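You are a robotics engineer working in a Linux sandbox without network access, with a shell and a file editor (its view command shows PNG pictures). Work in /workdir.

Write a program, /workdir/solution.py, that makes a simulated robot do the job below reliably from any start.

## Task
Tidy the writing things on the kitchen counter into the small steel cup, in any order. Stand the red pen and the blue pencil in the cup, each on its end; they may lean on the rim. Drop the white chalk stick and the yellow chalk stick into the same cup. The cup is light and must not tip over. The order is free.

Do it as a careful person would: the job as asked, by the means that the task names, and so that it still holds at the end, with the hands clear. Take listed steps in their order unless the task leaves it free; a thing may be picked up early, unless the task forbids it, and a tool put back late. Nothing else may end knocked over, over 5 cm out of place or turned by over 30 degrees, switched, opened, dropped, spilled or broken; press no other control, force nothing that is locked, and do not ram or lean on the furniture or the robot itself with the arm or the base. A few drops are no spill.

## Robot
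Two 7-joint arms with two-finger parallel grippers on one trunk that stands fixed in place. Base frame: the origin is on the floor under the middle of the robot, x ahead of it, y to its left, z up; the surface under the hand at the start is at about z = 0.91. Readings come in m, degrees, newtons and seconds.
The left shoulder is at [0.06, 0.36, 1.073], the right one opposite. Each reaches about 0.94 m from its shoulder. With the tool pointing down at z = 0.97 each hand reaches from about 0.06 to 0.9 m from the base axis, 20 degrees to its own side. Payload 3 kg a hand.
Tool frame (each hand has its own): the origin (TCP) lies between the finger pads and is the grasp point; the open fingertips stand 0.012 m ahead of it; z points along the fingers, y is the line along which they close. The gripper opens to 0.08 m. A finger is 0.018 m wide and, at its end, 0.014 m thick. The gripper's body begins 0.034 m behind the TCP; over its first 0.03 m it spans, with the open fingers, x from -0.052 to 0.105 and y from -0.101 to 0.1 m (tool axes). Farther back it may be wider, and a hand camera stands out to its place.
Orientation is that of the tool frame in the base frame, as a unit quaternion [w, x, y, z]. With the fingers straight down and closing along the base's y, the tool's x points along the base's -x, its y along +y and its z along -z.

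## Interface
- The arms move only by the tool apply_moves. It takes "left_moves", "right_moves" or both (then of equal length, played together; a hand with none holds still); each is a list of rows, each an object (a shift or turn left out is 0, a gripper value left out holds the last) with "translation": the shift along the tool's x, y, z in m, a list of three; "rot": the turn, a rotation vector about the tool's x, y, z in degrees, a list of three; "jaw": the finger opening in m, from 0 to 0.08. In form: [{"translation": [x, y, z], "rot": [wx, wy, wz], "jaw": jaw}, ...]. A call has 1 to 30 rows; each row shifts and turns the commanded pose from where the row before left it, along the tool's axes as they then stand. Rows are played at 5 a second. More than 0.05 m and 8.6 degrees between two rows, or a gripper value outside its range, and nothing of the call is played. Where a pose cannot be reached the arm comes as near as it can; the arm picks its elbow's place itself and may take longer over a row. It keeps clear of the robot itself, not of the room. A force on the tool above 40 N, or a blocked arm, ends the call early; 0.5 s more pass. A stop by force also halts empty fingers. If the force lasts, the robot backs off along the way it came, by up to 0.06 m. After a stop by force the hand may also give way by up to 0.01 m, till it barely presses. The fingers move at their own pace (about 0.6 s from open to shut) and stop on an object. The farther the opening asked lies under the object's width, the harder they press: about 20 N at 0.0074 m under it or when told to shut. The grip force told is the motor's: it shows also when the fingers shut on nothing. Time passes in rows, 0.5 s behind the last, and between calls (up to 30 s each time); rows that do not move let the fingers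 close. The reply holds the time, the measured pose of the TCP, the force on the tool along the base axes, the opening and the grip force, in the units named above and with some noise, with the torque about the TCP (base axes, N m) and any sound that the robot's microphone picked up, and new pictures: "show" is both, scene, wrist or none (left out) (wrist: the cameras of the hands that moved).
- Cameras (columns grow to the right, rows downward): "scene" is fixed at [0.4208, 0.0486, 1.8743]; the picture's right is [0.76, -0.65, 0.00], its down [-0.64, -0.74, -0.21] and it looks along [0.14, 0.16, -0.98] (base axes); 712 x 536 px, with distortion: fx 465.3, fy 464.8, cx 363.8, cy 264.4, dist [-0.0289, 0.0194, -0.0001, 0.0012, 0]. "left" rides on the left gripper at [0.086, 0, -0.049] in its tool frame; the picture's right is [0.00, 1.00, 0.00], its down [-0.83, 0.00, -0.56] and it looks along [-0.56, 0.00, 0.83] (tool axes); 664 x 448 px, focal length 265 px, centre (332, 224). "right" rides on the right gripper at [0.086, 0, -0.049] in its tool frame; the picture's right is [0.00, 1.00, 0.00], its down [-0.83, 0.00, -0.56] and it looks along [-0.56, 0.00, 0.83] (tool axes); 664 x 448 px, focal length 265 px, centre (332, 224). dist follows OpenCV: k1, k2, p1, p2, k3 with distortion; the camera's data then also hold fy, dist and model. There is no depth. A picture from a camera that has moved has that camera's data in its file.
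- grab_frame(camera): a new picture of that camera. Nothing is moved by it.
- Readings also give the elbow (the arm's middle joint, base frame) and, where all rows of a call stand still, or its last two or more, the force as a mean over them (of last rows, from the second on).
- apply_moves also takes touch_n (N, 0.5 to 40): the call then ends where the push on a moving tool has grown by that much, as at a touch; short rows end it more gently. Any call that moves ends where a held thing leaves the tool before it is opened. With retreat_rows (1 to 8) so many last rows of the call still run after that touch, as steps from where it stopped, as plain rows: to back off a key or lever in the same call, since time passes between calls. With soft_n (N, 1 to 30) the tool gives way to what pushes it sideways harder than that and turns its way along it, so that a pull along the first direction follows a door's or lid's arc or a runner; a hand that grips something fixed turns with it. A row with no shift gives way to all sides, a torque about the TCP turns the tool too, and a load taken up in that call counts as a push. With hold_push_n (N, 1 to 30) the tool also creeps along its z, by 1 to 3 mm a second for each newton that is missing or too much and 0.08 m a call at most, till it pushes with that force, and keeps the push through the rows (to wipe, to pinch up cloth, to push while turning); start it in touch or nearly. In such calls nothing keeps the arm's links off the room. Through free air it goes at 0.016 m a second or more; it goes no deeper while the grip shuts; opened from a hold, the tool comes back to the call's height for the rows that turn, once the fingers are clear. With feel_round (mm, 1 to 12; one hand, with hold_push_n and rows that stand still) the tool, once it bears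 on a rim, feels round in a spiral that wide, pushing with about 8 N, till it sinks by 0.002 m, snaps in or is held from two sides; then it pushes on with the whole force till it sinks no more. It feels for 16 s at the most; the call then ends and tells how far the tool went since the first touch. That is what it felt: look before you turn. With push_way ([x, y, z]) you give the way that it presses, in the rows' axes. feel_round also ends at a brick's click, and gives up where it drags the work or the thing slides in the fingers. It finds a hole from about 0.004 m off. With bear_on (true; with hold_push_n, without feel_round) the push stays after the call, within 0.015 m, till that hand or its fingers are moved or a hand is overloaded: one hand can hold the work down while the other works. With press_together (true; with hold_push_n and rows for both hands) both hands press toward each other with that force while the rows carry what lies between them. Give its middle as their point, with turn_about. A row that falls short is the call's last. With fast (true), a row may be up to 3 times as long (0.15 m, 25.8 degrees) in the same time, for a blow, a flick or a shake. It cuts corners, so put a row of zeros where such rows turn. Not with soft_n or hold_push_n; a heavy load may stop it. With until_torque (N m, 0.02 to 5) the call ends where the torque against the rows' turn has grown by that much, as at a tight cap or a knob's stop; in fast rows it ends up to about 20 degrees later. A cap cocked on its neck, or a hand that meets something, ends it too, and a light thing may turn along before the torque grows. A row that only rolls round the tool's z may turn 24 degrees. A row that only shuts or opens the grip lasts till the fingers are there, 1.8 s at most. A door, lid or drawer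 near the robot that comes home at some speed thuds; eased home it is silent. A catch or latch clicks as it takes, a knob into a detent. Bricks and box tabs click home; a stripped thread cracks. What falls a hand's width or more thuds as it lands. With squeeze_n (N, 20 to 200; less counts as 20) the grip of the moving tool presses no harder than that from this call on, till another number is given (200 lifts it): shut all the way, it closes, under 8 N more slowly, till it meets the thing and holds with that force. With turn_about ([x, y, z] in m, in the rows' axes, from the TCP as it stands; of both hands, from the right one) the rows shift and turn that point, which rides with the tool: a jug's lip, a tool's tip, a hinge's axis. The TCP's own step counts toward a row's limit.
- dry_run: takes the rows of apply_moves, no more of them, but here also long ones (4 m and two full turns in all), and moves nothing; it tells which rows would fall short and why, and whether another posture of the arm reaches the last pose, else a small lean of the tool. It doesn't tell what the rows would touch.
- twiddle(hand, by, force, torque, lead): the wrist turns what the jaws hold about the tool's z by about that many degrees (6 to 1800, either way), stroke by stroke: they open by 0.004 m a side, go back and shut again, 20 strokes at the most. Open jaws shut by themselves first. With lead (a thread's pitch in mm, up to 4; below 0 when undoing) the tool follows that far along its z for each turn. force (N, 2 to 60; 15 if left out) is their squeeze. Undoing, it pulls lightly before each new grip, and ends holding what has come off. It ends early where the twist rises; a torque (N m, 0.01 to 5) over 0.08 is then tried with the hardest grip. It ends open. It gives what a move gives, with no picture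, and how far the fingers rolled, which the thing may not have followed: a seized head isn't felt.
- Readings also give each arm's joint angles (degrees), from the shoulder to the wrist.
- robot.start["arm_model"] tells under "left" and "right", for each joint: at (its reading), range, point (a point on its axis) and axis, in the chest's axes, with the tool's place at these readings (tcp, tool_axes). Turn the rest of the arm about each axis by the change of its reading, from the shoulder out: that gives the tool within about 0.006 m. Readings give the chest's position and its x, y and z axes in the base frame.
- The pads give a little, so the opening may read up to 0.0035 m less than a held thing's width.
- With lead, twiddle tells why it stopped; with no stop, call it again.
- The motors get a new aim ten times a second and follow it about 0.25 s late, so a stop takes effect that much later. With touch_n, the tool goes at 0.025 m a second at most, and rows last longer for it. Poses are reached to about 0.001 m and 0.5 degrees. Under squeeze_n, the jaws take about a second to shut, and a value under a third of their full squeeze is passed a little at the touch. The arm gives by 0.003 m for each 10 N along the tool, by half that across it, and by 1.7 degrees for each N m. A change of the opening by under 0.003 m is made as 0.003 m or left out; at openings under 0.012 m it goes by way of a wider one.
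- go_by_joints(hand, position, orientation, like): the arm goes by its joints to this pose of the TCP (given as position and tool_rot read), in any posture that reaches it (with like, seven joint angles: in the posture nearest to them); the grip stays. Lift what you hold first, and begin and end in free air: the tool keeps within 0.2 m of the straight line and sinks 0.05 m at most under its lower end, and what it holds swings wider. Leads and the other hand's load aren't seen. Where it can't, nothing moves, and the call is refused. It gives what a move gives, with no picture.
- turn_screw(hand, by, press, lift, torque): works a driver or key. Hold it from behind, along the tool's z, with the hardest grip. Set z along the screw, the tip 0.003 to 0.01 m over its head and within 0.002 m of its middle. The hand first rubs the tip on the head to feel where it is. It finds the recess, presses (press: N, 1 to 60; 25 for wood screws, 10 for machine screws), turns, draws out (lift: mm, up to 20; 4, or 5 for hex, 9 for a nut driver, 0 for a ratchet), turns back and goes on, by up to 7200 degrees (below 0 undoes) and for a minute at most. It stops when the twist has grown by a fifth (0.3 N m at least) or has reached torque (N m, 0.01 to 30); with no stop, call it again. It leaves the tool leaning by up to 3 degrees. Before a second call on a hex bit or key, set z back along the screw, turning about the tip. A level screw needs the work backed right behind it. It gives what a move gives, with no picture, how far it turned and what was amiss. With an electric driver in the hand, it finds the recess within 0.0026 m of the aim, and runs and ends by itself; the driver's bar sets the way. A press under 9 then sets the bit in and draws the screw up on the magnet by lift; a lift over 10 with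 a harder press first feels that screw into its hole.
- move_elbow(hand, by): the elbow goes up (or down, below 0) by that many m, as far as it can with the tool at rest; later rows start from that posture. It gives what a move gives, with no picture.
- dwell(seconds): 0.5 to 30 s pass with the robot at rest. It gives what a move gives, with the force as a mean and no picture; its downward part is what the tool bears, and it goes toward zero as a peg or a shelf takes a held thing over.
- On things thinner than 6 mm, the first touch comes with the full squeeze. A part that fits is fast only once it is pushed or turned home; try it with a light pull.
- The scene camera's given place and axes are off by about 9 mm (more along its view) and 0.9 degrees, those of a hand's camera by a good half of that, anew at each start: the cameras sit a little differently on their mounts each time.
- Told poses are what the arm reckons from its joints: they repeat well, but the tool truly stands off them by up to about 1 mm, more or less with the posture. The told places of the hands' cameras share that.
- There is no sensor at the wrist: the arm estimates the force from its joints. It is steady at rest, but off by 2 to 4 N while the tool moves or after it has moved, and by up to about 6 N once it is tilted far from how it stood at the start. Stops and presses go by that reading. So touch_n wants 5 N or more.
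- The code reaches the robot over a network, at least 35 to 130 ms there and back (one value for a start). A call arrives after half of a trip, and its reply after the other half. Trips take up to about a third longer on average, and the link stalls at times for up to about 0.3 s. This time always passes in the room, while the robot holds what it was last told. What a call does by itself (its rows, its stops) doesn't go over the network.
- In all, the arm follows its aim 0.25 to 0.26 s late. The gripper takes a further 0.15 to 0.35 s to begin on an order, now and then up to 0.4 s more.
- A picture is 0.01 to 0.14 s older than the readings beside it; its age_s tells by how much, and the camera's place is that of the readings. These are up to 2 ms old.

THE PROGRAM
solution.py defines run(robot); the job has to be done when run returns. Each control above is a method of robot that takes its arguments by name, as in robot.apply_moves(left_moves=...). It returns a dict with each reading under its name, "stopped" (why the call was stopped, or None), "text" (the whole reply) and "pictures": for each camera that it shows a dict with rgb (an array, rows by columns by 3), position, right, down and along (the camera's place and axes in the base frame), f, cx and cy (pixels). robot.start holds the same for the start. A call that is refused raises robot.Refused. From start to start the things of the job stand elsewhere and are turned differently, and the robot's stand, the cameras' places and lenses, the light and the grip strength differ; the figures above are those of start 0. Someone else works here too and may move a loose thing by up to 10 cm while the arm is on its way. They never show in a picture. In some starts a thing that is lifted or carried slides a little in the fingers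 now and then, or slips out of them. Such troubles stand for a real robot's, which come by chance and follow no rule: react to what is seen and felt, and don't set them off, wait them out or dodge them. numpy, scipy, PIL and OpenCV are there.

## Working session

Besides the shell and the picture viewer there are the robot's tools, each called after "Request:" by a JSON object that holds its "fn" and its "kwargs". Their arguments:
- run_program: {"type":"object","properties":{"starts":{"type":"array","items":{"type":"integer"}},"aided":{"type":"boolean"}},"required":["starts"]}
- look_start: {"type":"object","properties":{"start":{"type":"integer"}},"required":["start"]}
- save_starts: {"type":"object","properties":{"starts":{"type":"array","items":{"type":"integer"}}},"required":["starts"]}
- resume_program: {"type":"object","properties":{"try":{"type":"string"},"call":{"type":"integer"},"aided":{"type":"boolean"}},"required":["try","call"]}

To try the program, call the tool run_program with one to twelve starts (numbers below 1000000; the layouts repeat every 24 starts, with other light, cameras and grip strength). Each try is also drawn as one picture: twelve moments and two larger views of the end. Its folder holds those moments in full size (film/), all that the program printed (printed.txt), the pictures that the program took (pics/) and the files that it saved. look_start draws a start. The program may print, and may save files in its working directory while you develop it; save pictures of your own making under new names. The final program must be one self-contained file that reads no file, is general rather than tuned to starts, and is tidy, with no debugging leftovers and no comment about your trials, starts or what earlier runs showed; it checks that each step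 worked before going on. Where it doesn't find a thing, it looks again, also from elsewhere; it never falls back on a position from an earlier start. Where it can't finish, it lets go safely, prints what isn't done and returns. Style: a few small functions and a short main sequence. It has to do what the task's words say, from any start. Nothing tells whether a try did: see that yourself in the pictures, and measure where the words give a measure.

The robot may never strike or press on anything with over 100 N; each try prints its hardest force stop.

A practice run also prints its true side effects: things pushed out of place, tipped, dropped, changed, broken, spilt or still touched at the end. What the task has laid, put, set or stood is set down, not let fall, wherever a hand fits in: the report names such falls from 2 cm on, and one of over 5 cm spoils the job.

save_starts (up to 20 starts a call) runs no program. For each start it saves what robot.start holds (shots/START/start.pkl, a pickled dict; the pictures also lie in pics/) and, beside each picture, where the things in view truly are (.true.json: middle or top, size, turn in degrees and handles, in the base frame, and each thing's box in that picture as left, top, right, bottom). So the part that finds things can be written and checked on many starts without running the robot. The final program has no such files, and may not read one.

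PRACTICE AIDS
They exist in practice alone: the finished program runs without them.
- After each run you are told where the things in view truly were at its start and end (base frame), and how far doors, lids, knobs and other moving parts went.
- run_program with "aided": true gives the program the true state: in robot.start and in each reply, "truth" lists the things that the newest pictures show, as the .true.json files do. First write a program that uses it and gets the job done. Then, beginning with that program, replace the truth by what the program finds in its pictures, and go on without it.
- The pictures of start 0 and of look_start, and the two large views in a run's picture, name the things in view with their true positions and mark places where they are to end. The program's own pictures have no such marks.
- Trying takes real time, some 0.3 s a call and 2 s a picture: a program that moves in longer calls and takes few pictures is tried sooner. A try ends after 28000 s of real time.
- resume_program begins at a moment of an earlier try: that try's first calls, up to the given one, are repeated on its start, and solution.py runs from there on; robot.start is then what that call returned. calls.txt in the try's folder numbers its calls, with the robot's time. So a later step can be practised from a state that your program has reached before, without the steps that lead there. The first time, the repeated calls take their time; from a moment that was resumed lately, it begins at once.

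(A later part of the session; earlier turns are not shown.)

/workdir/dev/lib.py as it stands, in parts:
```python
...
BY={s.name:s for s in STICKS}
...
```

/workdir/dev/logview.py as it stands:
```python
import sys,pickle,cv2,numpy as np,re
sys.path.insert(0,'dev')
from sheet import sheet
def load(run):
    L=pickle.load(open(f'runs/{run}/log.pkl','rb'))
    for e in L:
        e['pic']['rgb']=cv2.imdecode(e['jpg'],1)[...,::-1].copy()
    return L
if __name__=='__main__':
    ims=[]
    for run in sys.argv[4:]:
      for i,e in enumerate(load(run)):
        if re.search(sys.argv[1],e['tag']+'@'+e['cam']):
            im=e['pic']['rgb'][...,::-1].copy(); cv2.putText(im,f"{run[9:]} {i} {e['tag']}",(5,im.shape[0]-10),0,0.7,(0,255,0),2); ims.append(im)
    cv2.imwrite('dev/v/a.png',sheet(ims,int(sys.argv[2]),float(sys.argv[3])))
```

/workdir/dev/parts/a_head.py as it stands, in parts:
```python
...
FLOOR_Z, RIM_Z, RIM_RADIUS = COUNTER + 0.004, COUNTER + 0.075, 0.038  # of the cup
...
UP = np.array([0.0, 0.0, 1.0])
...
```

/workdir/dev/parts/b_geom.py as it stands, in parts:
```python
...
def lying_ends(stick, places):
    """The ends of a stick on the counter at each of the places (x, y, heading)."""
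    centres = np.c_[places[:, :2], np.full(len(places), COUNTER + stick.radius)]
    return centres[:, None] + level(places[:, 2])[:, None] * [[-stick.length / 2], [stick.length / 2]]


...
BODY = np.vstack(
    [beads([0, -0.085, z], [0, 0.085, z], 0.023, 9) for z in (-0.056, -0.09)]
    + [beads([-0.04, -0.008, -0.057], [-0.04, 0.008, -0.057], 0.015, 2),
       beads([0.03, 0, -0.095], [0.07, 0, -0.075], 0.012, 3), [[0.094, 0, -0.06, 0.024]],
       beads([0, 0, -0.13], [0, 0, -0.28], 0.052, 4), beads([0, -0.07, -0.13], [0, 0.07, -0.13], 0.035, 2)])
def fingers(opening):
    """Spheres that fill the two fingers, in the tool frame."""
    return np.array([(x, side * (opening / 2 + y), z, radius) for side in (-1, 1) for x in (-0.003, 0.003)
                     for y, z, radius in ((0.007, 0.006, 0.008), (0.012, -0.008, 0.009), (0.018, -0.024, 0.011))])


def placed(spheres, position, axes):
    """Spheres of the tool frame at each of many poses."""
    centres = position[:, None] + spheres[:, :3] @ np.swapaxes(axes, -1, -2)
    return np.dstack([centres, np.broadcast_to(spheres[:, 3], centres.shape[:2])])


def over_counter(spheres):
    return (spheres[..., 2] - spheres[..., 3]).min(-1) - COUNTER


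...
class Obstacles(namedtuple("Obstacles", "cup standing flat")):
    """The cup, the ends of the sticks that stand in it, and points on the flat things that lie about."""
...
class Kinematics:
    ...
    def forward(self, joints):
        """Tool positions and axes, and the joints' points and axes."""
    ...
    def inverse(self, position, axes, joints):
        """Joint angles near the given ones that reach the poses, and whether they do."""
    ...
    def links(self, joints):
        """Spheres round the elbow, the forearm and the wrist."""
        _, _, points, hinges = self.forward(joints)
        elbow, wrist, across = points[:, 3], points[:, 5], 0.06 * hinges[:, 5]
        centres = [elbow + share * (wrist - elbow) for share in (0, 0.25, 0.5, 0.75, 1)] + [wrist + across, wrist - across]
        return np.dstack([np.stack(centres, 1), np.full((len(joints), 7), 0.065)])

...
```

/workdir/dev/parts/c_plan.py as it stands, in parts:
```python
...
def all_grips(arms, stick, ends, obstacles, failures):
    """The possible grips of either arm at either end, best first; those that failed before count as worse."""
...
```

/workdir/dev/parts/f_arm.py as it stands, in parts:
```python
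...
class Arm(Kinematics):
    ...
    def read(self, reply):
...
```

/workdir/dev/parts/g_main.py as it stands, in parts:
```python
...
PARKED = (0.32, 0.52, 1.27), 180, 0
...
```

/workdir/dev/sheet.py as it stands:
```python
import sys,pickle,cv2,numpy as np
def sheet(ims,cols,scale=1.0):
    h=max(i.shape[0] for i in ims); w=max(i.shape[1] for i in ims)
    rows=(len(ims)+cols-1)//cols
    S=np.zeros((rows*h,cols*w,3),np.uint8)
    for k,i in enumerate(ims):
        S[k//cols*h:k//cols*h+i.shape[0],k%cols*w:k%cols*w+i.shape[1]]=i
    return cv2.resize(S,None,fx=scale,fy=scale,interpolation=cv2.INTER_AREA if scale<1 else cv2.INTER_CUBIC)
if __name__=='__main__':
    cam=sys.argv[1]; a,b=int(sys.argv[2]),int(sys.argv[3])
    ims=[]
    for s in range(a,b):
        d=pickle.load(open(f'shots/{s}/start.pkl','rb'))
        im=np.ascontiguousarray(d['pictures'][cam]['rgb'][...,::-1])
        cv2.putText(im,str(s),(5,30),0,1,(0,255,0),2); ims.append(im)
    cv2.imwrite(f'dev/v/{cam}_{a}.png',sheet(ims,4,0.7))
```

```bash
cd /workdir/dev/parts; cat f_*.py g_*.py; cat ../harness.py; cat ../build.sh
```

```text
# ---------------------------------------------------------------- motion

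class Setback(Exception):
    """A step did not go as planned."""


def rows_along(way, frames, step):
    """Rows for a path through the poses, no longer than the step."""
    rows = []
    for a, b, a_axes, b_axes in zip(way, way[1:], frames, frames[1:]):
        twist = Rotation.from_matrix(a_axes.T @ b_axes).as_rotvec(degrees=True)
        count = int(np.ceil(max(np.linalg.norm(b - a) / step, np.linalg.norm(twist) / 8)))
        for done in range(count):
            axes = a_axes @ Rotation.from_rotvec(twist * done / count, degrees=True).as_matrix()
            rows.append({"translation": ((b - a) @ axes / count).tolist(), "rot": (twist / count).tolist()})
    return rows


class Arm(Kinematics):
    def __init__(self, robot, side):
        super().__init__(robot.start["arm_model"][side], robot.start["chest position"])
        self.robot, self.side, self.camera = robot, side, Camera(robot, side)
        self.mirror = np.array([1, np.sign(self.shoulder[1]), 1])
        self.read(robot.start)

    def read(self, reply):
        w, x, y, z = reply[self.side + "_tool_rot"]
        self.axes = Rotation.from_quat([x, y, z, w]).as_matrix()
        self.position = np.array(reply[self.side + "_position"])
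        self.joints = np.array(reply[self.side + "_joint angles"])
        self.opening = reply[self.side + "_width"]
        self.holding = 0.003 < self.opening < 0.015 and reply[self.side + "_grasp_force"] > 8
        self.force = reply[self.side + '_wrist_force'], reply[self.side + '_grasp_force']  #dev

    def play(self, rows, **options):
        """Play the rows; returns why they were stopped, or None."""
        for first in range(0, len(rows), 30):
            try:
                reply = self.robot.apply_moves(**{self.side + "_moves": rows[first:first + 30]}, **options)
            except self.robot.Refused as refusal:
                return str(refusal)
            self.read(reply)
            if reply["stopped"]:
                return reply["stopped"]
        return None

    def jaw(self, opening):
        self.play([{"jaw": opening}, {}], squeeze_n=20)

    def follow(self, way, frames=None, step=0.03, slack=0.006, **options):
        """Go through the poses in straight lines; ending further off than the slack is a setback."""
        frames = [self.axes] * len(way) if frames is None else frames
        stopped = self.play(rows_along([self.position, *way], [self.axes, *frames], step) + [{}], **options)
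        note('follow', self.side, 'err', (1000 * (self.position - way[-1])).round(1), angle_between(self.axes, frames[-1]).round(1), 'w', self.opening, self.force, self.joints.round())  #dev
        if np.linalg.norm(self.position - way[-1]) > slack or angle_between(self.axes, frames[-1]) > 4:
            raise Setback(f"the {self.side} arm stopped short: {stopped or 'out of reach'}")

    def travel(self, position, axes, joints, obstacles, load=()):
        """Go to a pose on the lowest path that keeps the arm and its load clear."""
        count = 3 + int(max(np.abs(joints - self.joints).max() / 7, np.linalg.norm(position - self.position) / 0.025))
        steps, lifts = np.arange(count), np.arange(22)
        seeds = np.linspace(self.joints, joints, count).repeat(len(lifts), 0)
        wanted = np.linspace(self.position, position, count)[:, None] + 0.01 * lifts[:, None] * UP
        postures, _ = self.inverse(wanted.reshape(-1, 3), self.forward(seeds)[1], seeds)
        way, frames = self.forward(postures)[:2]
        spheres = np.hstack([placed(np.vstack([BODY, fingers(self.opening), *load]), way, frames), self.links(postures)])
        gap = np.minimum(obstacles.gap(spheres), over_counter(spheres) - 0.008).reshape(count, -1)
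        margin = np.minimum(0.022, np.minimum(gap[0, 0] + 0.02 * steps, gap[-1, 0] + 0.007 * steps[::-1]) - 0.001)
        needed = ((gap < margin[:, None]) * np.minimum(lifts + 1, lifts[-1])).max(1)
        needed = (needed - 2 * np.maximum(0, np.abs(steps[:, None] - steps) - 1)).max(1)
        chosen = steps * len(lifts) + needed
        note('travel', needed, 'to', joints.round())  #dev
        self.follow([*way[chosen], position], [*frames[chosen], axes], step=0.04)

    def hover(self, position, heading, tilt, obstacles):
        """Go to a pose given for the left arm, or to its mirror image."""
        position, axes = position * self.mirror, tool_axes(np.array([heading * self.mirror[1]]), np.array([tilt]))
        if np.linalg.norm(self.position - position) > 0.01:
            self.travel(position, axes[0], self.posture(position[None], axes)[0][0], obstacles)


# ---------------------------------------------------------------- looking round

Scene = namedtuple("Scene", "lying standing obstacles")
NOTHING_KNOWN = Obstacles(np.zeros(3), [], np.zeros((1, 3)))
PARKED = (0.32, 0.52, 1.27), 180, 0
LOOKOUTS = [((0.5, 0.3, 1.15), 180, -10), ((0.64, 0.22, 1.13), 240, 25), ((0.64, 0.32, 1.13), 120, 25),
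            ((0.55, 0.55, 1.15), 180, 20), ((0.76, 0.4, 1.15), 180, 15), ((0.72, 0.05, 1.15), 180, 15)]


def park(arms, obstacles):
    for arm in arms:
        arm.hover(*PARKED, obstacles)


def look_round(arm, lookouts, obstacles):
    arm.jaw(0.08)
    for lookout in lookouts:
        arm.hover(*lookout, obstacles)
        TAG[0] = 'round'  #dev
        yield arm.camera.look()
    park([arm], obstacles)


def calibrate(arms, overhead):
    """Work out how the cameras sit on their mounts, from views of the same stretches of counter."""
    park(arms, NOTHING_KNOWN)
    above, pairs = overhead.look(), []
    for arm in arms:
        for a, b in combinations([*look_round(arm, LOOKOUTS[:3], NOTHING_KNOWN), above], 2):
            pairs.append((a, b, match_speckles(a, b, arm.mirror * [0.66, 0.27, COUNTER])))
    fit_mounts([overhead] + [arm.camera for arm in arms], pairs)


def views(arms, overhead, obstacles):
    """The view from above and then, as long as more are asked for, views from the hands."""
    park(arms, obstacles)
    TAG[0] = 'survey'  #dev
    yield overhead.look()
    for arm in arms:
        yield from look_round(arm, LOOKOUTS, obstacles)


def survey(arms, overhead, obstacles, out_of_sight):
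    """Find the cup and the sticks. One that is not in view is searched for, unless it is known to be out of sight."""
    for_flat, for_cup, *for_sticks = tee(views(arms, overhead, obstacles), 2 + len(STICKS))
    flat, lying, standing = find_flat_things(next(for_flat)), {}, {}
    cup = next((match.place for match in (find_cup(view, MIDDLE, REACH) for view in for_cup) if match.score > 0.48), None)
    if cup is None:
        raise Setback("the cup is not to be seen")
    note('cup', cup)  #dev
    for stick, stick_views in zip(STICKS, for_sticks):
        for view in stick_views:
            match = find_lying(view, stick, MIDDLE, REACH, cup)
            note('lying', stick.name, round(match.score, 2), match.place.mean(0), heading_of(match.place[1] - match.place[0]).round())  #dev
            if match.score > stick.sure:
                lying[stick] = match.place
            elif stick.stands and (match := find_standing(view, stick, cup)).score > 0.33:
                standing[stick] = match.place
                note('standing', stick.name, round(match.score, 2), (1000 * (match.place - cup - UP * FLOOR_Z)).round().tolist())  #dev
            if stick in lying or stick in standing or stick.name in out_of_sight:
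                break
        else:
            out_of_sight[stick.name] = "not found"
    obstacles = Obstacles(cup, list(standing.values()), np.vstack([flat, *(np.linspace(*ends, 40) for ends in lying.values())]))
    park(arms, obstacles)
    return Scene(lying, standing, obstacles)


# ---------------------------------------------------------------- the steps

def refined(grip, obstacles):
    """The same grip on the stick where the hand's camera now shows it."""
    TAG[0] = grip.stick.name + ':hover'  #dev
    stick, middle = grip.stick, grip.ends.mean(0)
    score, ends = find_lying(grip.arm.camera.look(), stick, middle, stick.length / 2 + 0.03, obstacles.cup)
    note('hover', round(score, 2), (1000 * (ends.mean(0) - middle)).round(1))  #dev
    if (ends[1] - ends[0]) @ (grip.ends[1] - grip.ends[0]) < 0:
        stick, ends = reversed_stick(stick), ends[::-1]
    grips = plan_grips(grip.arm, stick, [ends], [grip.choice], obstacles)
    if score < stick.sure or np.abs(ends - grip.ends).max() > 0.025 or not grips:
        raise Setback(f"the {stick.name} is not where it was")
    return grips[0]


def lower(grip, short):
    """Go down from above to the grip's pose, or that much short of it, feeling for the counter."""
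    goal = grip.position + short * UP
    grip.arm.follow([goal + 0.03 * UP, goal + 0.014 * UP], [grip.axes] * 2)
    grip.arm.follow([goal], [grip.axes], step=0.004, slack=0.003, touch_n=7)


def pick_up(grip, obstacles):
    """Grip the stick; returns the grip as it was taken."""
    arm = grip.arm
    arm.jaw(grip.opening)
    arm.travel(grip.hover, grip.axes, grip.joints, obstacles)
    grip = refined(grip, obstacles)
    try:
        lower(grip, 0)
        TAG[0] = grip.stick.name + ':down'  #dev
        if not still_there(arm.camera.look(), grip.stick, grip.ends):
            raise Setback(f"the {grip.stick.name} is not where it was")
        arm.jaw(0)
        note('shut', arm.opening, arm.force, (1000 * (arm.position - grip.position)).round(1))  #dev
        if not arm.holding:
            raise Setback(f"the grip missed the {grip.stick.name}")
    except Setback:
        withdraw(grip)
        raise
    return grip


def withdraw(grip):
    grip.arm.jaw(grip.opening)
    grip.arm.follow([grip.arm.position + 0.02 * UP, grip.hover])


def put_down(grip, held, obstacles):
    """Lay the held stick on the counter at the grip's place."""
    grip.arm.travel(grip.position + 0.04 * UP, grip.axes, grip.joints, obstacles, [held_beads(grip.stick, held)])
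    try:
        lower(grip, 0.001)
    finally:
        withdraw(grip)


def line_up(grip, overhead, obstacles):
    """Carry the stick to the cup, until the hand's camera shows both where the plan expects them."""
    arm, stick, held = grip.arm, grip.stick, grip.held
    for _ in range(4):
        placing = plan_placing(arm, stick, held, obstacles)
        if not placing:
            break
        note('placing', round(placing.cost, 2), 'foot', (1000 * (placing.position + placing.axes @ held[1] - obstacles.cup - UP * FLOOR_Z)).round(), 'rise', (placing.axes @ unit(held[0] - held[1])).round(2))  #dev
        arm.travel(placing.lookout, placing.axes, placing.joints, obstacles, [held_beads(stick, held)])
        if not arm.holding:
            raise Setback(f"the {stick.name} slipped out")
        TAG[0] = stick.name + ':lookout'  #dev
        view = arm.camera.look()
        seen, cup = find_held(view, stick, held, arm.position, arm.axes), find_cup(view, obstacles.cup, 0.012)
        note('held', round(seen.score, 2), (1000 * (seen.place - held)).round().tolist(), 'cup', round(cup.score, 2), (1000 * (cup.place - obstacles.cup)).round(1), 'centre', arm.position + arm.axes @ seen.place.mean(0))  #dev
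        if cup.score < 0.42:
            cup = max((find_cup(other, obstacles.cup, 0.15) for other in (view, overhead.look())), key=lambda match: match.score)
        if cup.score < 0.42 or seen.score < 0.2:
            break
        shift = cup.place - obstacles.cup
        if np.linalg.norm(shift) < 0.005 and np.linalg.norm(seen.place[1] - held[1]) < 0.005:
            return placing
        held, obstacles = seen.place, obstacles._replace(cup=cup.place, standing=[ends + shift for ends in obstacles.standing])
    raise Setback(f"the {stick.name} could not be lined up with the cup")


def put_in_cup(arm, placing):
    """Lower the stick into the cup, let go and back away."""
    arm.follow([placing.entry], [placing.axes], step=0.02)
    try:
        arm.follow([placing.position], [placing.axes], step=0.01, slack=0.012, touch_n=7)
    except Setback:
        if arm.holding:
            arm.follow([placing.entry], step=0.02)
            raise
    TAG[0] = 'in'; arm.camera.look()  #dev
    arm.jaw(RELEASE)
    back = arm.position - 0.04 * arm.axes[:, 2]
    arm.follow([back, back + 0.05 * UP + placing.lookout - placing.entry], step=0.02)


def carry_out(move, overhead):
    """Pick the stick up and take it to the cup or to its stop; it is laid back where that fails."""
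    grip = pick_up(move.grip, move.obstacles)
    try:
        if move.stop:
            put_down(move.stop, grip.held, move.obstacles)
        else:
            put_in_cup(grip.arm, line_up(grip, overhead, move.obstacles))
    finally:
        if grip.arm.holding:
            put_down(grip, grip.held, move.obstacles)


def tidy(arms, overhead):
    """Move the sticks until none is left that can be moved; returns what is not done."""
    out_of_sight, failures = {}, Counter()
    scene = survey(arms, overhead, NOTHING_KNOWN, out_of_sight)
    for _ in range(20):
        move = next_move(arms, scene.lying, scene.obstacles, failures)
        if not move:
            break
        name = move.grip.stick.name
        note('MOVE', name, move.grip.arm.side, move.grip.choice, round(move.grip.cost, 1), 'RELAY' if move.stop else '')  #dev
        out_of_sight.pop(name, None)
        try:
            carry_out(move, overhead)
            if not move.stop and not move.grip.stick.stands:
                out_of_sight[name] = "in the cup"
        except Setback as setback:
            print(f"Looking again: {setback}.")
            note('SETBACK', setback, move.grip.arm.position)  #dev
            failures[name, move.grip.arm.side, move.grip.choice] += 1
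        scene = survey(arms, overhead, scene.obstacles, out_of_sight)
    return [f"the {stick.name} is " + ("still on the counter" if stick in scene.lying else "not to be seen") for stick in STICKS
            if stick in scene.lying or not (stick in scene.standing or out_of_sight[stick.name] == "in the cup")]


def run(robot):
    arms, overhead = [Arm(robot, "left"), Arm(robot, "right")], Camera(robot, "scene")
    try:
        calibrate(arms, overhead)
        undone = tidy(arms, overhead)
    except Setback as setback:
        undone = [str(setback)]
    print("Not done: " + "; ".join(undone) + "." if undone else "The pen, the pencil and both chalk sticks are in the cup.")


# ---- development harness
import pickle, traceback
np.set_printoptions(precision=4, suppress=True, linewidth=200)
LOG = []
TEXT = open('notes.txt', 'w')
def note(*a):
    print(f'[{len(LOG)} t={NOW[0]:.0f}]', *a, file=TEXT, flush=True)
NOW = [0.0]
class Logged:
    def __init__(self, robot):
        self._r = robot; self.start = robot.start; self.Refused = robot.Refused; self.last = dict(robot.start)
    def __getattr__(self, name):
        f = getattr(self._r, name)
        def call(**kw):
            r = f(**kw)
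            self.last.update({k: v for k, v in r.items() if k != 'pictures'}); NOW[0] = self.last.get('t', 0)
            if r.get('stopped'): note('STOP', r['stopped'], r['text'][:300].replace('\n', ' '))
            for cam, p in (r.get('pictures') or {}).items():
                LOG.append(dict(tag=TAG[0], cam=cam, pic={k: v for k, v in p.items() if k != 'rgb'}, jpg=cv2.imencode('.png', p['rgb'][..., ::-1])[1], truth=r.get('truth'),
                                state={k: v for k, v in self.last.items() if k.startswith(('left_', 'right_')) or k == 't'}))
            return r
        return call
TAG = ['']
_run = run
def run(robot):
    import time
    t0 = time.process_time()
    try:
        _run(Logged(robot))
    except Exception:
        note(traceback.format_exc()); raise
    finally:
        note('cpu', time.process_time() - t0)
        pickle.dump(LOG, open('log.pkl', 'wb'))
#!/bin/sh
# build.sh dev|final
cd /workdir
if [ "$1" = final ]; then cat dev/parts/[a-g]_*.py | grep -v '#dev$' > solution.py; else cat dev/parts/[a-g]_*.py dev/harness.py > solution.py; fi
python3 -c "import ast;ast.parse(open('solution.py').read())"; wc -l solution.py
```

```bash
cd /workdir/dev; cat t_plan.py; cat lib.py; cat parts/d_*.py parts/e_*.py
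```

```text
exec(open('dev/lib.py').read())
d=pickle.load(open('shots/0/start.pkl','rb')); L=pickle.load(open('dev/layouts.pkl','rb'))
arms=[Kinematics(d['arm_model'][h],d['chest position']) for h in('left','right')]
arms[0].side='left'; arms[1].side='right'
key={'blue pencil':'pencil','red pen':'pen','white chalk':'white chalk','yellow chalk':'yellow chalk'}
def flat(E): return np.vstack([np.linspace(*e,40) for e in E]+[np.zeros((1,3))])
if __name__=='__main__':
  for s in map(int,sys.argv[1:]) if sys.argv[1:] else range(24):
    lay=L[s]; cup=np.r_[lay['cup'][0],0]; standing=[]; line=f'{s:2d}'; t=time.time()
    lying={st:lying_ends(st,np.array([[*lay[key[st.name]][0],lay[key[st.name]][1]]]))[0] for st in STICKS}
    for k in range(8):
        if not lying: break
        mv=next_move(arms,lying,Obstacles(cup,standing,flat(lying.values())),Counter())
        if not mv: line+=' NONE'; break
        g=mv.grip; st=BY[g.stick.name]; line+=f' | {st.name[0]} {g.arm.side[0]}{g.choice[:2]} {g.cost:.1f}'
        if mv.stop: lying[st]=mv.stop.ends; line+=f' RELAY{mv.stop.ends.mean(0)[:2].round(2).tolist()}'; continue
        del lying[st]
        pl=plan_placing(g.arm,st,g.held,mv.obstacles); u=pl.axes@unit(g.held[0]-g.held[1]); f=pl.position+pl.axes@g.held[1]
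        if st.stands:
            a=level(heading_of(u)); sd=np.cross(UP,a); o=sd*np.clip((f-cup)@sd,-.008,.008); f=cup-0.033*a+o; f[2]=FLOOR_Z+.003; r=cup+a*0.033+o+UP*RIM_Z; standing=standing+[np.array([f,f+unit(r-f)*st.length])]
    print(line,f'{time.time()-t:.0f}s',flush=True)
import sys,glob,pickle,time
sys.path.insert(0,'/workdir/dev')
for f in sorted(glob.glob('/workdir/dev/parts/[a-y]_*.py')): exec(compile(open(f).read(),f,'exec'))
from logview import load
from sheet import sheet
np.set_printoptions(precision=1,suppress=True,linewidth=220)
def note(*a): pass
ERR=pickle.load(open('/workdir/dev/errors.pkl','rb'))
def img(view,pts):
    import copy; v=copy.copy(view); v.tints=view.picture['rgb'].astype(np.float32)
    return np.nan_to_num(v.colours(pts)).clip(0,255).astype(np.uint8)[...,::-1].copy()
def tdir(t):
    return level(t['yaw']+(90 if 'chalk' in t['name'] else 0))
KEY={'blue pencil':'pencil','red pen':'pen','white chalk':'chalk stick','yellow chalk':'chalk stick'}
BY={s.name:s for s in STICKS}
def proj(v,P):
    x,y,z=((np.asarray(P)-v.position)@v.axes).T; p=v.picture; x,y=x/z,y/z; k=p.get('dist',[0]*5); r=x*x+y*y; g=1+r*(k[0]+r*k[1])
    return np.c_[p['cx']+p['f']*x*g,p['cy']+p.get('fy',p['f'])*y*g]
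def draw(im,v,st,en,col=(0,255,0),k=1):
    a=unit(en[1]-en[0]); sd=unit(np.cross(a,en.mean(0)-v.position))*(st.radius+.002)
    cv2.polylines(im,[(k*(proj(v,[en[0]+sd,en[1]+sd,en[1]-sd,en[0]-sd])+.5)-.5).round().astype(np.int32)],True,col,1)
def nearest(truth,name,at):
    c=[t for t in truth if t['name']==name and 'centre' in t]
    return min(c,key=lambda t:np.linalg.norm(np.array(t['centre'])-at)) if c else None
TAG=['']


# ---------------------------------------------------------------- cameras

class Camera:
    """error is how far the camera is shifted and turned on its mount."""

    def __init__(self, robot, name):
        self.robot, self.name, self.error = robot, name, np.zeros(6)

    def look(self):
        return View(self.robot.grab_frame(camera=self.name)["pictures"][self.name], self.error, self)


class View:
    def __init__(self, picture, error, camera=None):
        self.picture, self.camera = picture, camera
        self.position, self.axes = self.pose(error)
        red, green, blue = cv2.split(np.log(picture["rgb"].astype(np.float32) + 10))
        self.tints = np.dstack([0.4 * (red + green + blue) / 3, red - green, green - blue])

    def pose(self, error):
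        told = np.array([self.picture[key] for key in ("right", "down", "along")]).T
        return self.picture["position"] + told @ error[:3], told @ Rotation.from_rotvec(error[3:]).as_matrix()

    def colours(self, points):
        """The tints seen at the points; NaN outside the picture."""
        lens = self.picture
        x, y, z = ((points.reshape(-1, 3) - self.position) @ self.axes).astype(np.float32).T
        x, y = np.clip([x, y] / np.maximum(z, 1e-4), -1.5, 1.5)
        k1, k2, p1, p2, k3 = lens.get("dist", [0] * 5)
        r2 = x * x + y * y
        gain = 1 + r2 * (k1 + r2 * (k2 + r2 * k3)) + 2 * (p1 * y + p2 * x)
        pixels = np.c_[lens["cx"] + lens["f"] * (gain * x + p2 * r2), lens["cy"] + lens.get("fy", lens["f"]) * (gain * y + p1 * r2)]
        pixels = pixels.astype(np.float32).reshape(len(points), -1, 2)
        return cv2.remap(self.tints, pixels, None, cv2.INTER_LINEAR, borderValue=[np.nan] * 3).reshape(points.shape)


def grid(middle, reach, step):
    """Level rows of points round the middle; reach is one distance, or one each for x and y."""
    steps = [np.arange(-half, half, step) for half in np.broadcast_to(reach, 2)]
    return middle + np.stack(np.meshgrid(*steps, [0], indexing="ij"), -1)[:, :, 0]


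def match_speckles(first, second, spot):
    """For patches of the counter that both views show: the lines of sight, in each camera's axes."""
    points, half, search = grid(spot, 0.26, 0.001), 20, 36
    maps = [np.nan_to_num(view.colours(points)[..., 0]) for view in (first, second)]
    a, b = (np.clip(cv2.GaussianBlur(grey, None, 1.2) - cv2.GaussianBlur(grey, None, 5), -0.02, 0.02) for grey in maps)
    found = []
    for i, j in product(range(half + search, len(a) - half - search, 25), repeat=2):
        area = b[i - half - search:i + half + search, j - half - search:j + half + search]
        fit = cv2.matchTemplate(area, a[i - half:i + half, j - half:j + half], cv2.TM_CCOEFF_NORMED)
        di, dj = np.subtract(np.unravel_index(fit.argmax(), fit.shape), search)
        if fit.max() > 0.55 and maps[0][i - half:i + half, j - half:j + half].all():
            found.append([(points[i, j] - first.position) @ first.axes, (points[i + di, j + dj] - second.position) @ second.axes])
    return np.reshape(found, (-1, 2, 3))


def fit_mounts(cameras, pairs):
    """Set the cameras' errors so that pairs of (view, view, lines of sight) agree on the counter."""
    def on_counter(view, values, sight):
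        position, axes = view.pose(values.reshape(-1, 6)[cameras.index(view.camera)])
        sight = sight @ axes.T
        return (position + sight * (COUNTER - position[2]) / sight[:, 2:])[:, :2]

    def misfit(values):
        apart = [on_counter(a, values, sights[:, 0]) - on_counter(b, values, sights[:, 1]) for a, b, sights in pairs]
        return np.r_[np.vstack(apart).ravel(), 0.05 * values]

    values = np.zeros(6 * len(cameras))
    for scale in (0.01, 0.003, 0.001):
        values = least_squares(misfit, values, loss="cauchy", f_scale=scale, x_scale=0.01).x
    for camera, error in zip(cameras, values.reshape(-1, 6)):
        camera.error = error
        note('error', camera.name, (1000 * error[:3]).round(1), np.degrees(error[3:]).round(2), [len(p[2]) for p in pairs] if camera.name == 'scene' else '')  #dev


# ---------------------------------------------------------------- finding things

Match = namedtuple("Match", "score place")


def climb(score, guesses, spread):
    """The best parameters that a narrowing random search round the guesses finds."""
    random = np.random.default_rng(0)
    for scale in 0.78 ** np.arange(12):
        best = guesses[np.argsort(-score(guesses))[:10]]
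        guesses = np.vstack([best, best.repeat(12, 0) + scale * random.normal(0, spread, (120, len(spread)))])
    scores = score(guesses)
    return Match(scores.max(), guesses[scores.argmax()])


def seen_mean(values, share):
    """Mean of the values in the picture; where less than that share is in it, the rest counts as 0."""
    return np.nansum(values, -1) / np.maximum(np.isfinite(values).sum(-1), share * values.shape[-1])


def likeness(contrast, tint):
    """About 1 where a contrast is that of the tint, 0 where there is none."""
    along, whole = (np.einsum("...k,...k", contrast, other) / (tint * tint).sum(-1) for other in (tint, contrast))
    aside = np.sqrt(np.abs(whole - along ** 2))
    return np.maximum(1.2 * np.tanh(1.2 * along) - 0.5 * np.minimum(aside, np.abs(along)), -0.3)


def stick_score(view, stick, ends):
    """How well the picture shows the stick between each pair of ends: both its edges, and no further."""
    start, stop, radius, tint = stick.bands[0]
    stations = [(at, radius, *tint) for at in np.r_[start - np.array([2, 5, 9, 14]) / 1000, stop + np.array([2, 5, 9, 14]) / 1000]]
    stations += [(at, radius, *tint) for start, stop, radius, tint in stick.bands for at in np.arange(start + 0.001, stop, 0.003)]
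    at, radius, *tints = np.float32(stations).T
    along = unit(ends[:, 1] - ends[:, 0])[:, None]
    points = ends.mean(1)[:, None] + at[:, None] * along
    sight = points - view.position
    blur = 0.0003 + 1.5 * np.linalg.norm(sight, axis=-1) / view.picture["f"]
    middle, across = view.colours(points), unit(np.cross(along, sight))
    like = np.inf
    for side in (across, -across):
        inner, outer, clear = (view.colours(points + side * offset[..., None])
                               for offset in (np.maximum(0, radius - blur), radius + blur, radius + blur + 0.002))
        like = np.minimum(like, likeness(np.array([inner - outer, middle - clear]), np.transpose(tints)))
    overrun = seen_mean(np.maximum(like[1, :, :8], 0).reshape(-1, 2, 4), 1).max(1)
    glitter = seen_mean(np.minimum(np.abs(np.diff(middle[:, 9:-1, 0])), 0.05), 0.6) * (tint == WHITE)
    return seen_mean(like[:, :, 8:].mean(0), 0.6) - 0.35 * overrun - 8 * glitter


def outline_score(view, stick, ends):
    """How well the picture shows a plain stick's outline near its second end, whatever lies behind it."""
    def step(points, outward):
        deep, inner, outer = (view.colours(points + outward * offset) for offset in (-0.0022, -0.0007, 0.0007))
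        edge, rough = (np.tanh(np.linalg.norm(inner - other, axis=-1) / 0.07) for other in (outer, deep))
        return seen_mean(edge - rough, 1)

    radius, along = stick.bands[0][2], unit(ends[:, 1] - ends[:, 0])[:, None]
    points = ends[:, 1:] - np.arange(0, 0.036, 0.001)[:, None] * along
    across = unit(np.cross(along, points - view.position))
    facing = np.cross(along, across[:, :1])
    face = points[:, :1] + radius * (across[:, :1] * level(np.arange(-40, 41, 10))[:, 1:2] + facing * level(np.arange(-40, 41, 10))[:, :1])
    axis = view.colours(points)
    breaks = np.tanh(np.linalg.norm(axis[:, 4:] - axis[:, 2:-2], axis=-1) / 0.07).max(1)
    return 0.4 * (step(points + radius * across, across) + step(points - radius * across, -across) + step(face, along)) - 0.3 * np.nan_to_num(breaks, nan=1)


def fit_stick(view, stick, pose, guesses, spread, rate=stick_score):
    """The best match for a stick whose parameters pose turns into ends and a penalty."""
    def score(values):
        ends, penalty = pose(values)
        return rate(view, stick, ends) - penalty

    score, best = climb(score, np.array(guesses, float), spread)
    return Match(score, pose(best[None])[0][0])


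def find_lying(view, stick, middle, reach, cup):
    """The stick's ends, on the counter within reach of the middle."""
    def pose(values):
        ends = lying_ends(stick, values)
        return ends, distance_to_axis(np.linspace(ends[:, 0], ends[:, 1], 12), cup).min(0) < RIM_RADIUS - 0.004

    start, stop, _, tint = stick.bands[0]
    points = grid(np.r_[middle[:2], COUNTER + stick.radius], reach, 0.002)
    tinted = np.nan_to_num(view.colours(points) @ np.float32(tint) / np.float32(np.dot(tint, tint)), nan=-9)
    ridges = np.minimum(cv2.morphologyEx(tinted, cv2.MORPH_TOPHAT, np.ones((9, 9))), 1)
    guesses = []
    for heading in range(0, 180, 4):
        bar, (di, dj) = np.zeros((81, 81)), (level(heading)[:2] * (stop - start) / 0.004).round().astype(int)
        fit = cv2.filter2D(ridges, -1, cv2.line(bar, (40 - dj, 40 - di), (40 + dj, 40 + di), 1))
        peaks = np.flatnonzero(fit == cv2.dilate(fit, np.ones((15, 15))))
        for point, way in product(points.reshape(-1, 3)[peaks[np.argsort(-fit.flat[peaks])[:10]]], (heading, heading + 180)):
            guesses.append([*(point - level(way) * (start + stop) / 2)[:2], way])
    return fit_stick(view, stick, pose, guesses, [0.003, 0.003, 2])


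def find_standing(view, stick, cup):
    """The stick's ends, with one of them on the cup's floor."""
    def pose(values):
        foot = cup + np.c_[values[:, :2], np.full(len(values), FLOOR_Z + 0.003)]
        rise = unit(np.c_[values[:, 2:4] - values[:, :2], np.full(len(values), RIM_Z - FLOOR_Z)])
        ends = np.stack([foot, foot + rise * stick.length], 1)
        highest = foot + rise * np.minimum(stick.length, (RIM_Z - FLOOR_Z) / rise[:, 2:])
        outside = np.maximum(0, distance_to_axis(np.array([foot, highest]), cup) - 0.035).sum(0)
        return np.where(values[:, 4, None, None] > 0, ends, ends[:, ::-1]), 50 * outside

    radii = (0.032,) if stick.stands else (0.02, 0.045)
    guesses = [(*0.03 * level(low)[:2], *radius * level(low + turned)[:2], way) for low, turned, radius, way in
               product(range(0, 360, 8), range(90, 271, 9), radii, (1, -1) if stick.stands else (1,))]
    return fit_stick(view, stick, pose, guesses, [0.003, 0.003, 0.003, 0.003, 0])


def find_held(view, stick, held, position, axes):
    """The held stick's ends in the tool frame: it may have slid and swung since it was between the ends given."""
    along = unit(held[1] - held[0])
    pivot = held[0] + along * (along @ (0.006 * UP - held[0]))

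    def pose(values):
        slide, swing, sway, aside, deeper = values.T
        turned = (held - pivot + slide[:, None, None] * along) @ turn([0, 1, 0], swing) @ turn(UP, sway)
        ends = turned + pivot + np.c_[0 * aside, aside, deeper][:, None]
        doubt = 0.08 * np.tanh(np.abs(values) @ [150, 0.3, 0, 0, 0]) + np.abs(values) @ [1, 0.001, 0.004, 5, 10]
        return position + ends @ axes.T, doubt

    guesses = list(product(np.arange(-0.03, 0.031, 0.002), range(-40, 41, 4), (-1.5, 0, 1.5), (-0.0007, 0, 0.0007), [0]))
    rate = outline_score if stick.bands[0][3] == WHITE else stick_score
    score, ends = fit_stick(view, stick, pose, guesses, [0.002, 2, 1, 0.0005, 0.001], rate)
    return Match(score, (ends - position) @ axes)


def still_there(view, stick, ends):
    """Whether the stick lies between the ends given, give or take a few millimetres."""
    start = np.r_[ends.mean(0)[:2], heading_of(ends[1] - ends[0])]
    match = fit_stick(view, stick, lambda values: (lying_ends(stick, values), 0), [start] * 10, [0.002, 0.002, 1])
    note('still', stick.name, round(match.score, 2), (1000 * np.linalg.norm(match.place - ends, axis=1)).round(1))  #dev
    return match.score > 0.8 * stick.sure and np.linalg.norm(match.place - ends, axis=1).max() < 0.007


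def find_cup(view, middle, reach):
    """The cup's place, by its rim: a light ring round a darker inside."""
    rings = np.multiply.outer([RIM_RADIUS - 0.0035, RIM_RADIUS, RIM_RADIUS + 0.0035], level(np.arange(0, 360, 5)))

    def score(places, stride=1):
        inner, rim, outer = (view.colours((places + UP * RIM_Z)[:, None] + ring[::stride])[..., 0] for ring in rings)
        return seen_mean(0.7 * np.tanh((rim - inner) / 0.08) + 0.3 * np.tanh((rim - outer) / 0.04), 0.5)

    rows = grid(middle * [1, 1, 0], reach, 0.002)
    scores = np.array([score(row, 4) for row in rows])
    return climb(score, rows.reshape(-1, 3)[np.argsort(-scores, None)[:300]], [0.002, 0.002, 0])


def find_flat_things(view):
    """Points of the counter that are much lighter or darker than their surroundings."""
    points = grid(MIDDLE + UP * (COUNTER + 0.005), REACH, 0.002)
    light = (100 * np.nan_to_num(view.colours(points)[..., 0])).astype(np.uint8)
    return points[np.abs(cv2.medianBlur(light, 3).astype(int) - cv2.medianBlur(light, 21)) > 8]
```

View /workdir/runs/007_start17/film.png

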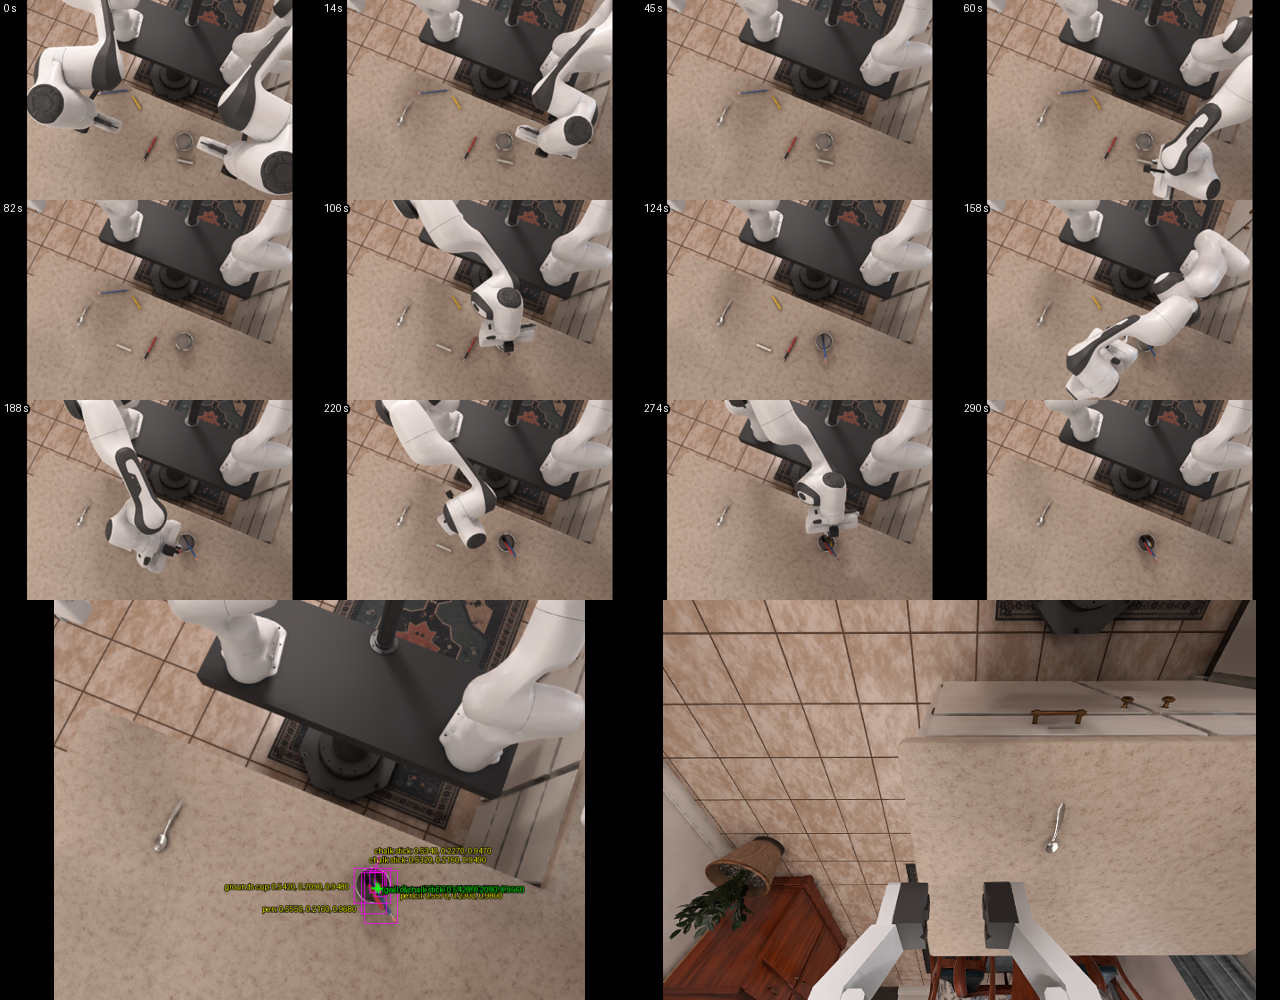

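```bash
cd /workdir; cat > dev/t_trav0.py <<'E'
exec(open('dev/lib.py').read())
d=pickle.load(open('shots/17/start.pkl','rb'))
class R: start=d
arm=Arm(R,'left')
cup=np.array([0.5429,0.1982,0]); foot=cup+UP*FLOOR_Z
ob=Obstacles(cup,[foot+np.array([[78,32,132],[-32,-13,3]])/1000],np.zeros((1,3)))
st=BY['red pen']; ends=lying_ends(st,np.array([[0.6365,0.0688,-4]]))[0]
gs=[g for g in all_grips([arm],st,ends,ob,Counter())]
g=gs[0]; print(g.choice,g.cost,g.joints,g.hover)
arm.joints=np.array([-7.,-46,-14,128,-10,97,-18]); arm.position=np.array(PARKED[0]); arm.opening=.024
self=arm; position,axes,joints,obstacles,load=g.hover,g.axes,g.joints,ob,()
count = 3 + int(max(np.abs(joints - self.joints).max() / 7, np.linalg.norm(position - self.position) / 0.025))
steps, lifts = np.arange(count), np.arange(22)
seeds = np.linspace(self.joints, joints, count).repeat(len(lifts), 0)
wanted = np.linspace(self.position, position, count)[:, None] + 0.01 * lifts[:, None] * UP
postures, ok = self.inverse(wanted.reshape(-1, 3), self.forward(seeds)[1], seeds)
way, frames = self.forward(postures)[:2]
spheres = np.hstack([placed(np.vstack([BODY, fingers(self.opening), *load]), way, frames), self.links(postures)])
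gap = np.minimum(obstacles.gap(spheres), over_counter(spheres) - 0.008).reshape(count, -1)
print((1000*gap[-8:]).round().astype(int)); print(ok.reshape(count,-1)[-8:].astype(int)); print(postures.reshape(count,-1,7)[-1].round())
E
python3 dev/t_trav0.py
```

```text
(25, 0, 0.105) 0.3253759499102935 [ 21.5  43.5   2.5  58.2   6.6 101.9  19.7] [0.7 0.1 1. ]
[[ 52  59  66  74  82  90  99 108 117 126 136 145 155 164 174 183 193 203 212 222 232 242]
 [ 45  51  58  65  73  81  90  99 108 117 126 136 145 155 164 174 183 193 203 213 222 232]
 [ 47  52  58  64  71  78  86  94 103 112 121 130 139 148 158 167 176 186 196 205 215 225]
 [ 45  54  64  70  75  81  88  95 103 111 119 128 136 145 154 163 172 182 191 200 210 201]
 [ 44  52  61  70  80  89  95 101 107 114 122 129 137 145 154 162 171 180 189 171 152 138]
 [ 50  57  65  73  81  89  98 107 116 122 128 135 142 149 157 165 154 138 126 117 105  89]
 [ 64  69  74  80  87  94 102 110 118 126 135 144 147 130 115 103  91  81  70  59  45   8]
 [ 81  84  88  93  98 104 110 117 109  98  88  80  73  65  60  54  49  39 -18 -49 -54 -61]]
[[1 1 1 1 1 1 1 1 1 1 1 1 1 1 1 1 1 1 1 1 1 1]
 [1 1 1 1 1 1 1 1 1 1 1 1 1 1 1 1 1 1 1 1 1 1]
 [1 1 1 1 1 1 1 1 1 1 1 1 1 1 1 1 1 1 1 1 1 1]
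 [1 1 1 1 1 1 1 1 1 1 1 1 1 1 1 1 1 1 1 1 1 0]
 [1 1 1 1 1 1 1 1 1 1 1 1 1 1 1 1 1 1 1 0 0 0]
 [1 1 1 1 1 1 1 1 1 1 1 1 1 1 1 1 0 0 0 0 0 0]
 [1 1 1 1 1 1 1 1 1 1 1 1 0 0 0 0 0 0 0 0 0 0]
 [1 1 1 1 1 1 1 1 0 0 0 0 0 0 0 0 0 0 0 0 0 0]]
[[ 22.  44.   2.  58.   7. 102.  20.]
 [ 22.  44.   3.  57.   7. 103.  20.]
 [ 21.  44.   3.  55.   7. 105.  20.]
 [ 21.  44.   3.  53.   7. 107.  20.]
 [ 21.  45.   3.  51.   7. 108.  21.]
 [ 21.  45.   3.  48.   7. 110.  21.]
 [ 21.  46.   3.  45.   7. 112.  21.]
 [ 21.  47.   3.  41.   6. 115.  22.]
 [ 21.  49.   4.  40.   6. 117.  22.]
 [ 21.  50.   6.  40.   5. 120.  23.]
 [ 20.  51.   7.  40.   5. 122.  23.]
 [ 20.  52.   8.  40.   4. 125.  24.]
 [ 20.  53.   9.  40.   3. 128.  24.]
 [ 20.  54.  10.  40.   2. 131.  25.]
 [ 20.  55.  10.  40.   2. 134.  25.]
 [ 21.  57.  11.  40.   2. 137.  25.]
 [ 21.  58.  11.  40.   1. 142.  26.]
 [ 22.  62.  12.  40.   1. 149.  26.]
 [ 24.  71.  12.  40.  -1. 165.  25.]
 [ 27.  73.   9.  40.  -4. 167.  20.]
 [ 28.  73.   2.  40.  -4. 167.  14.]
 [ 30.  73.  -5.  40.  -3. 167.   8.]]
```

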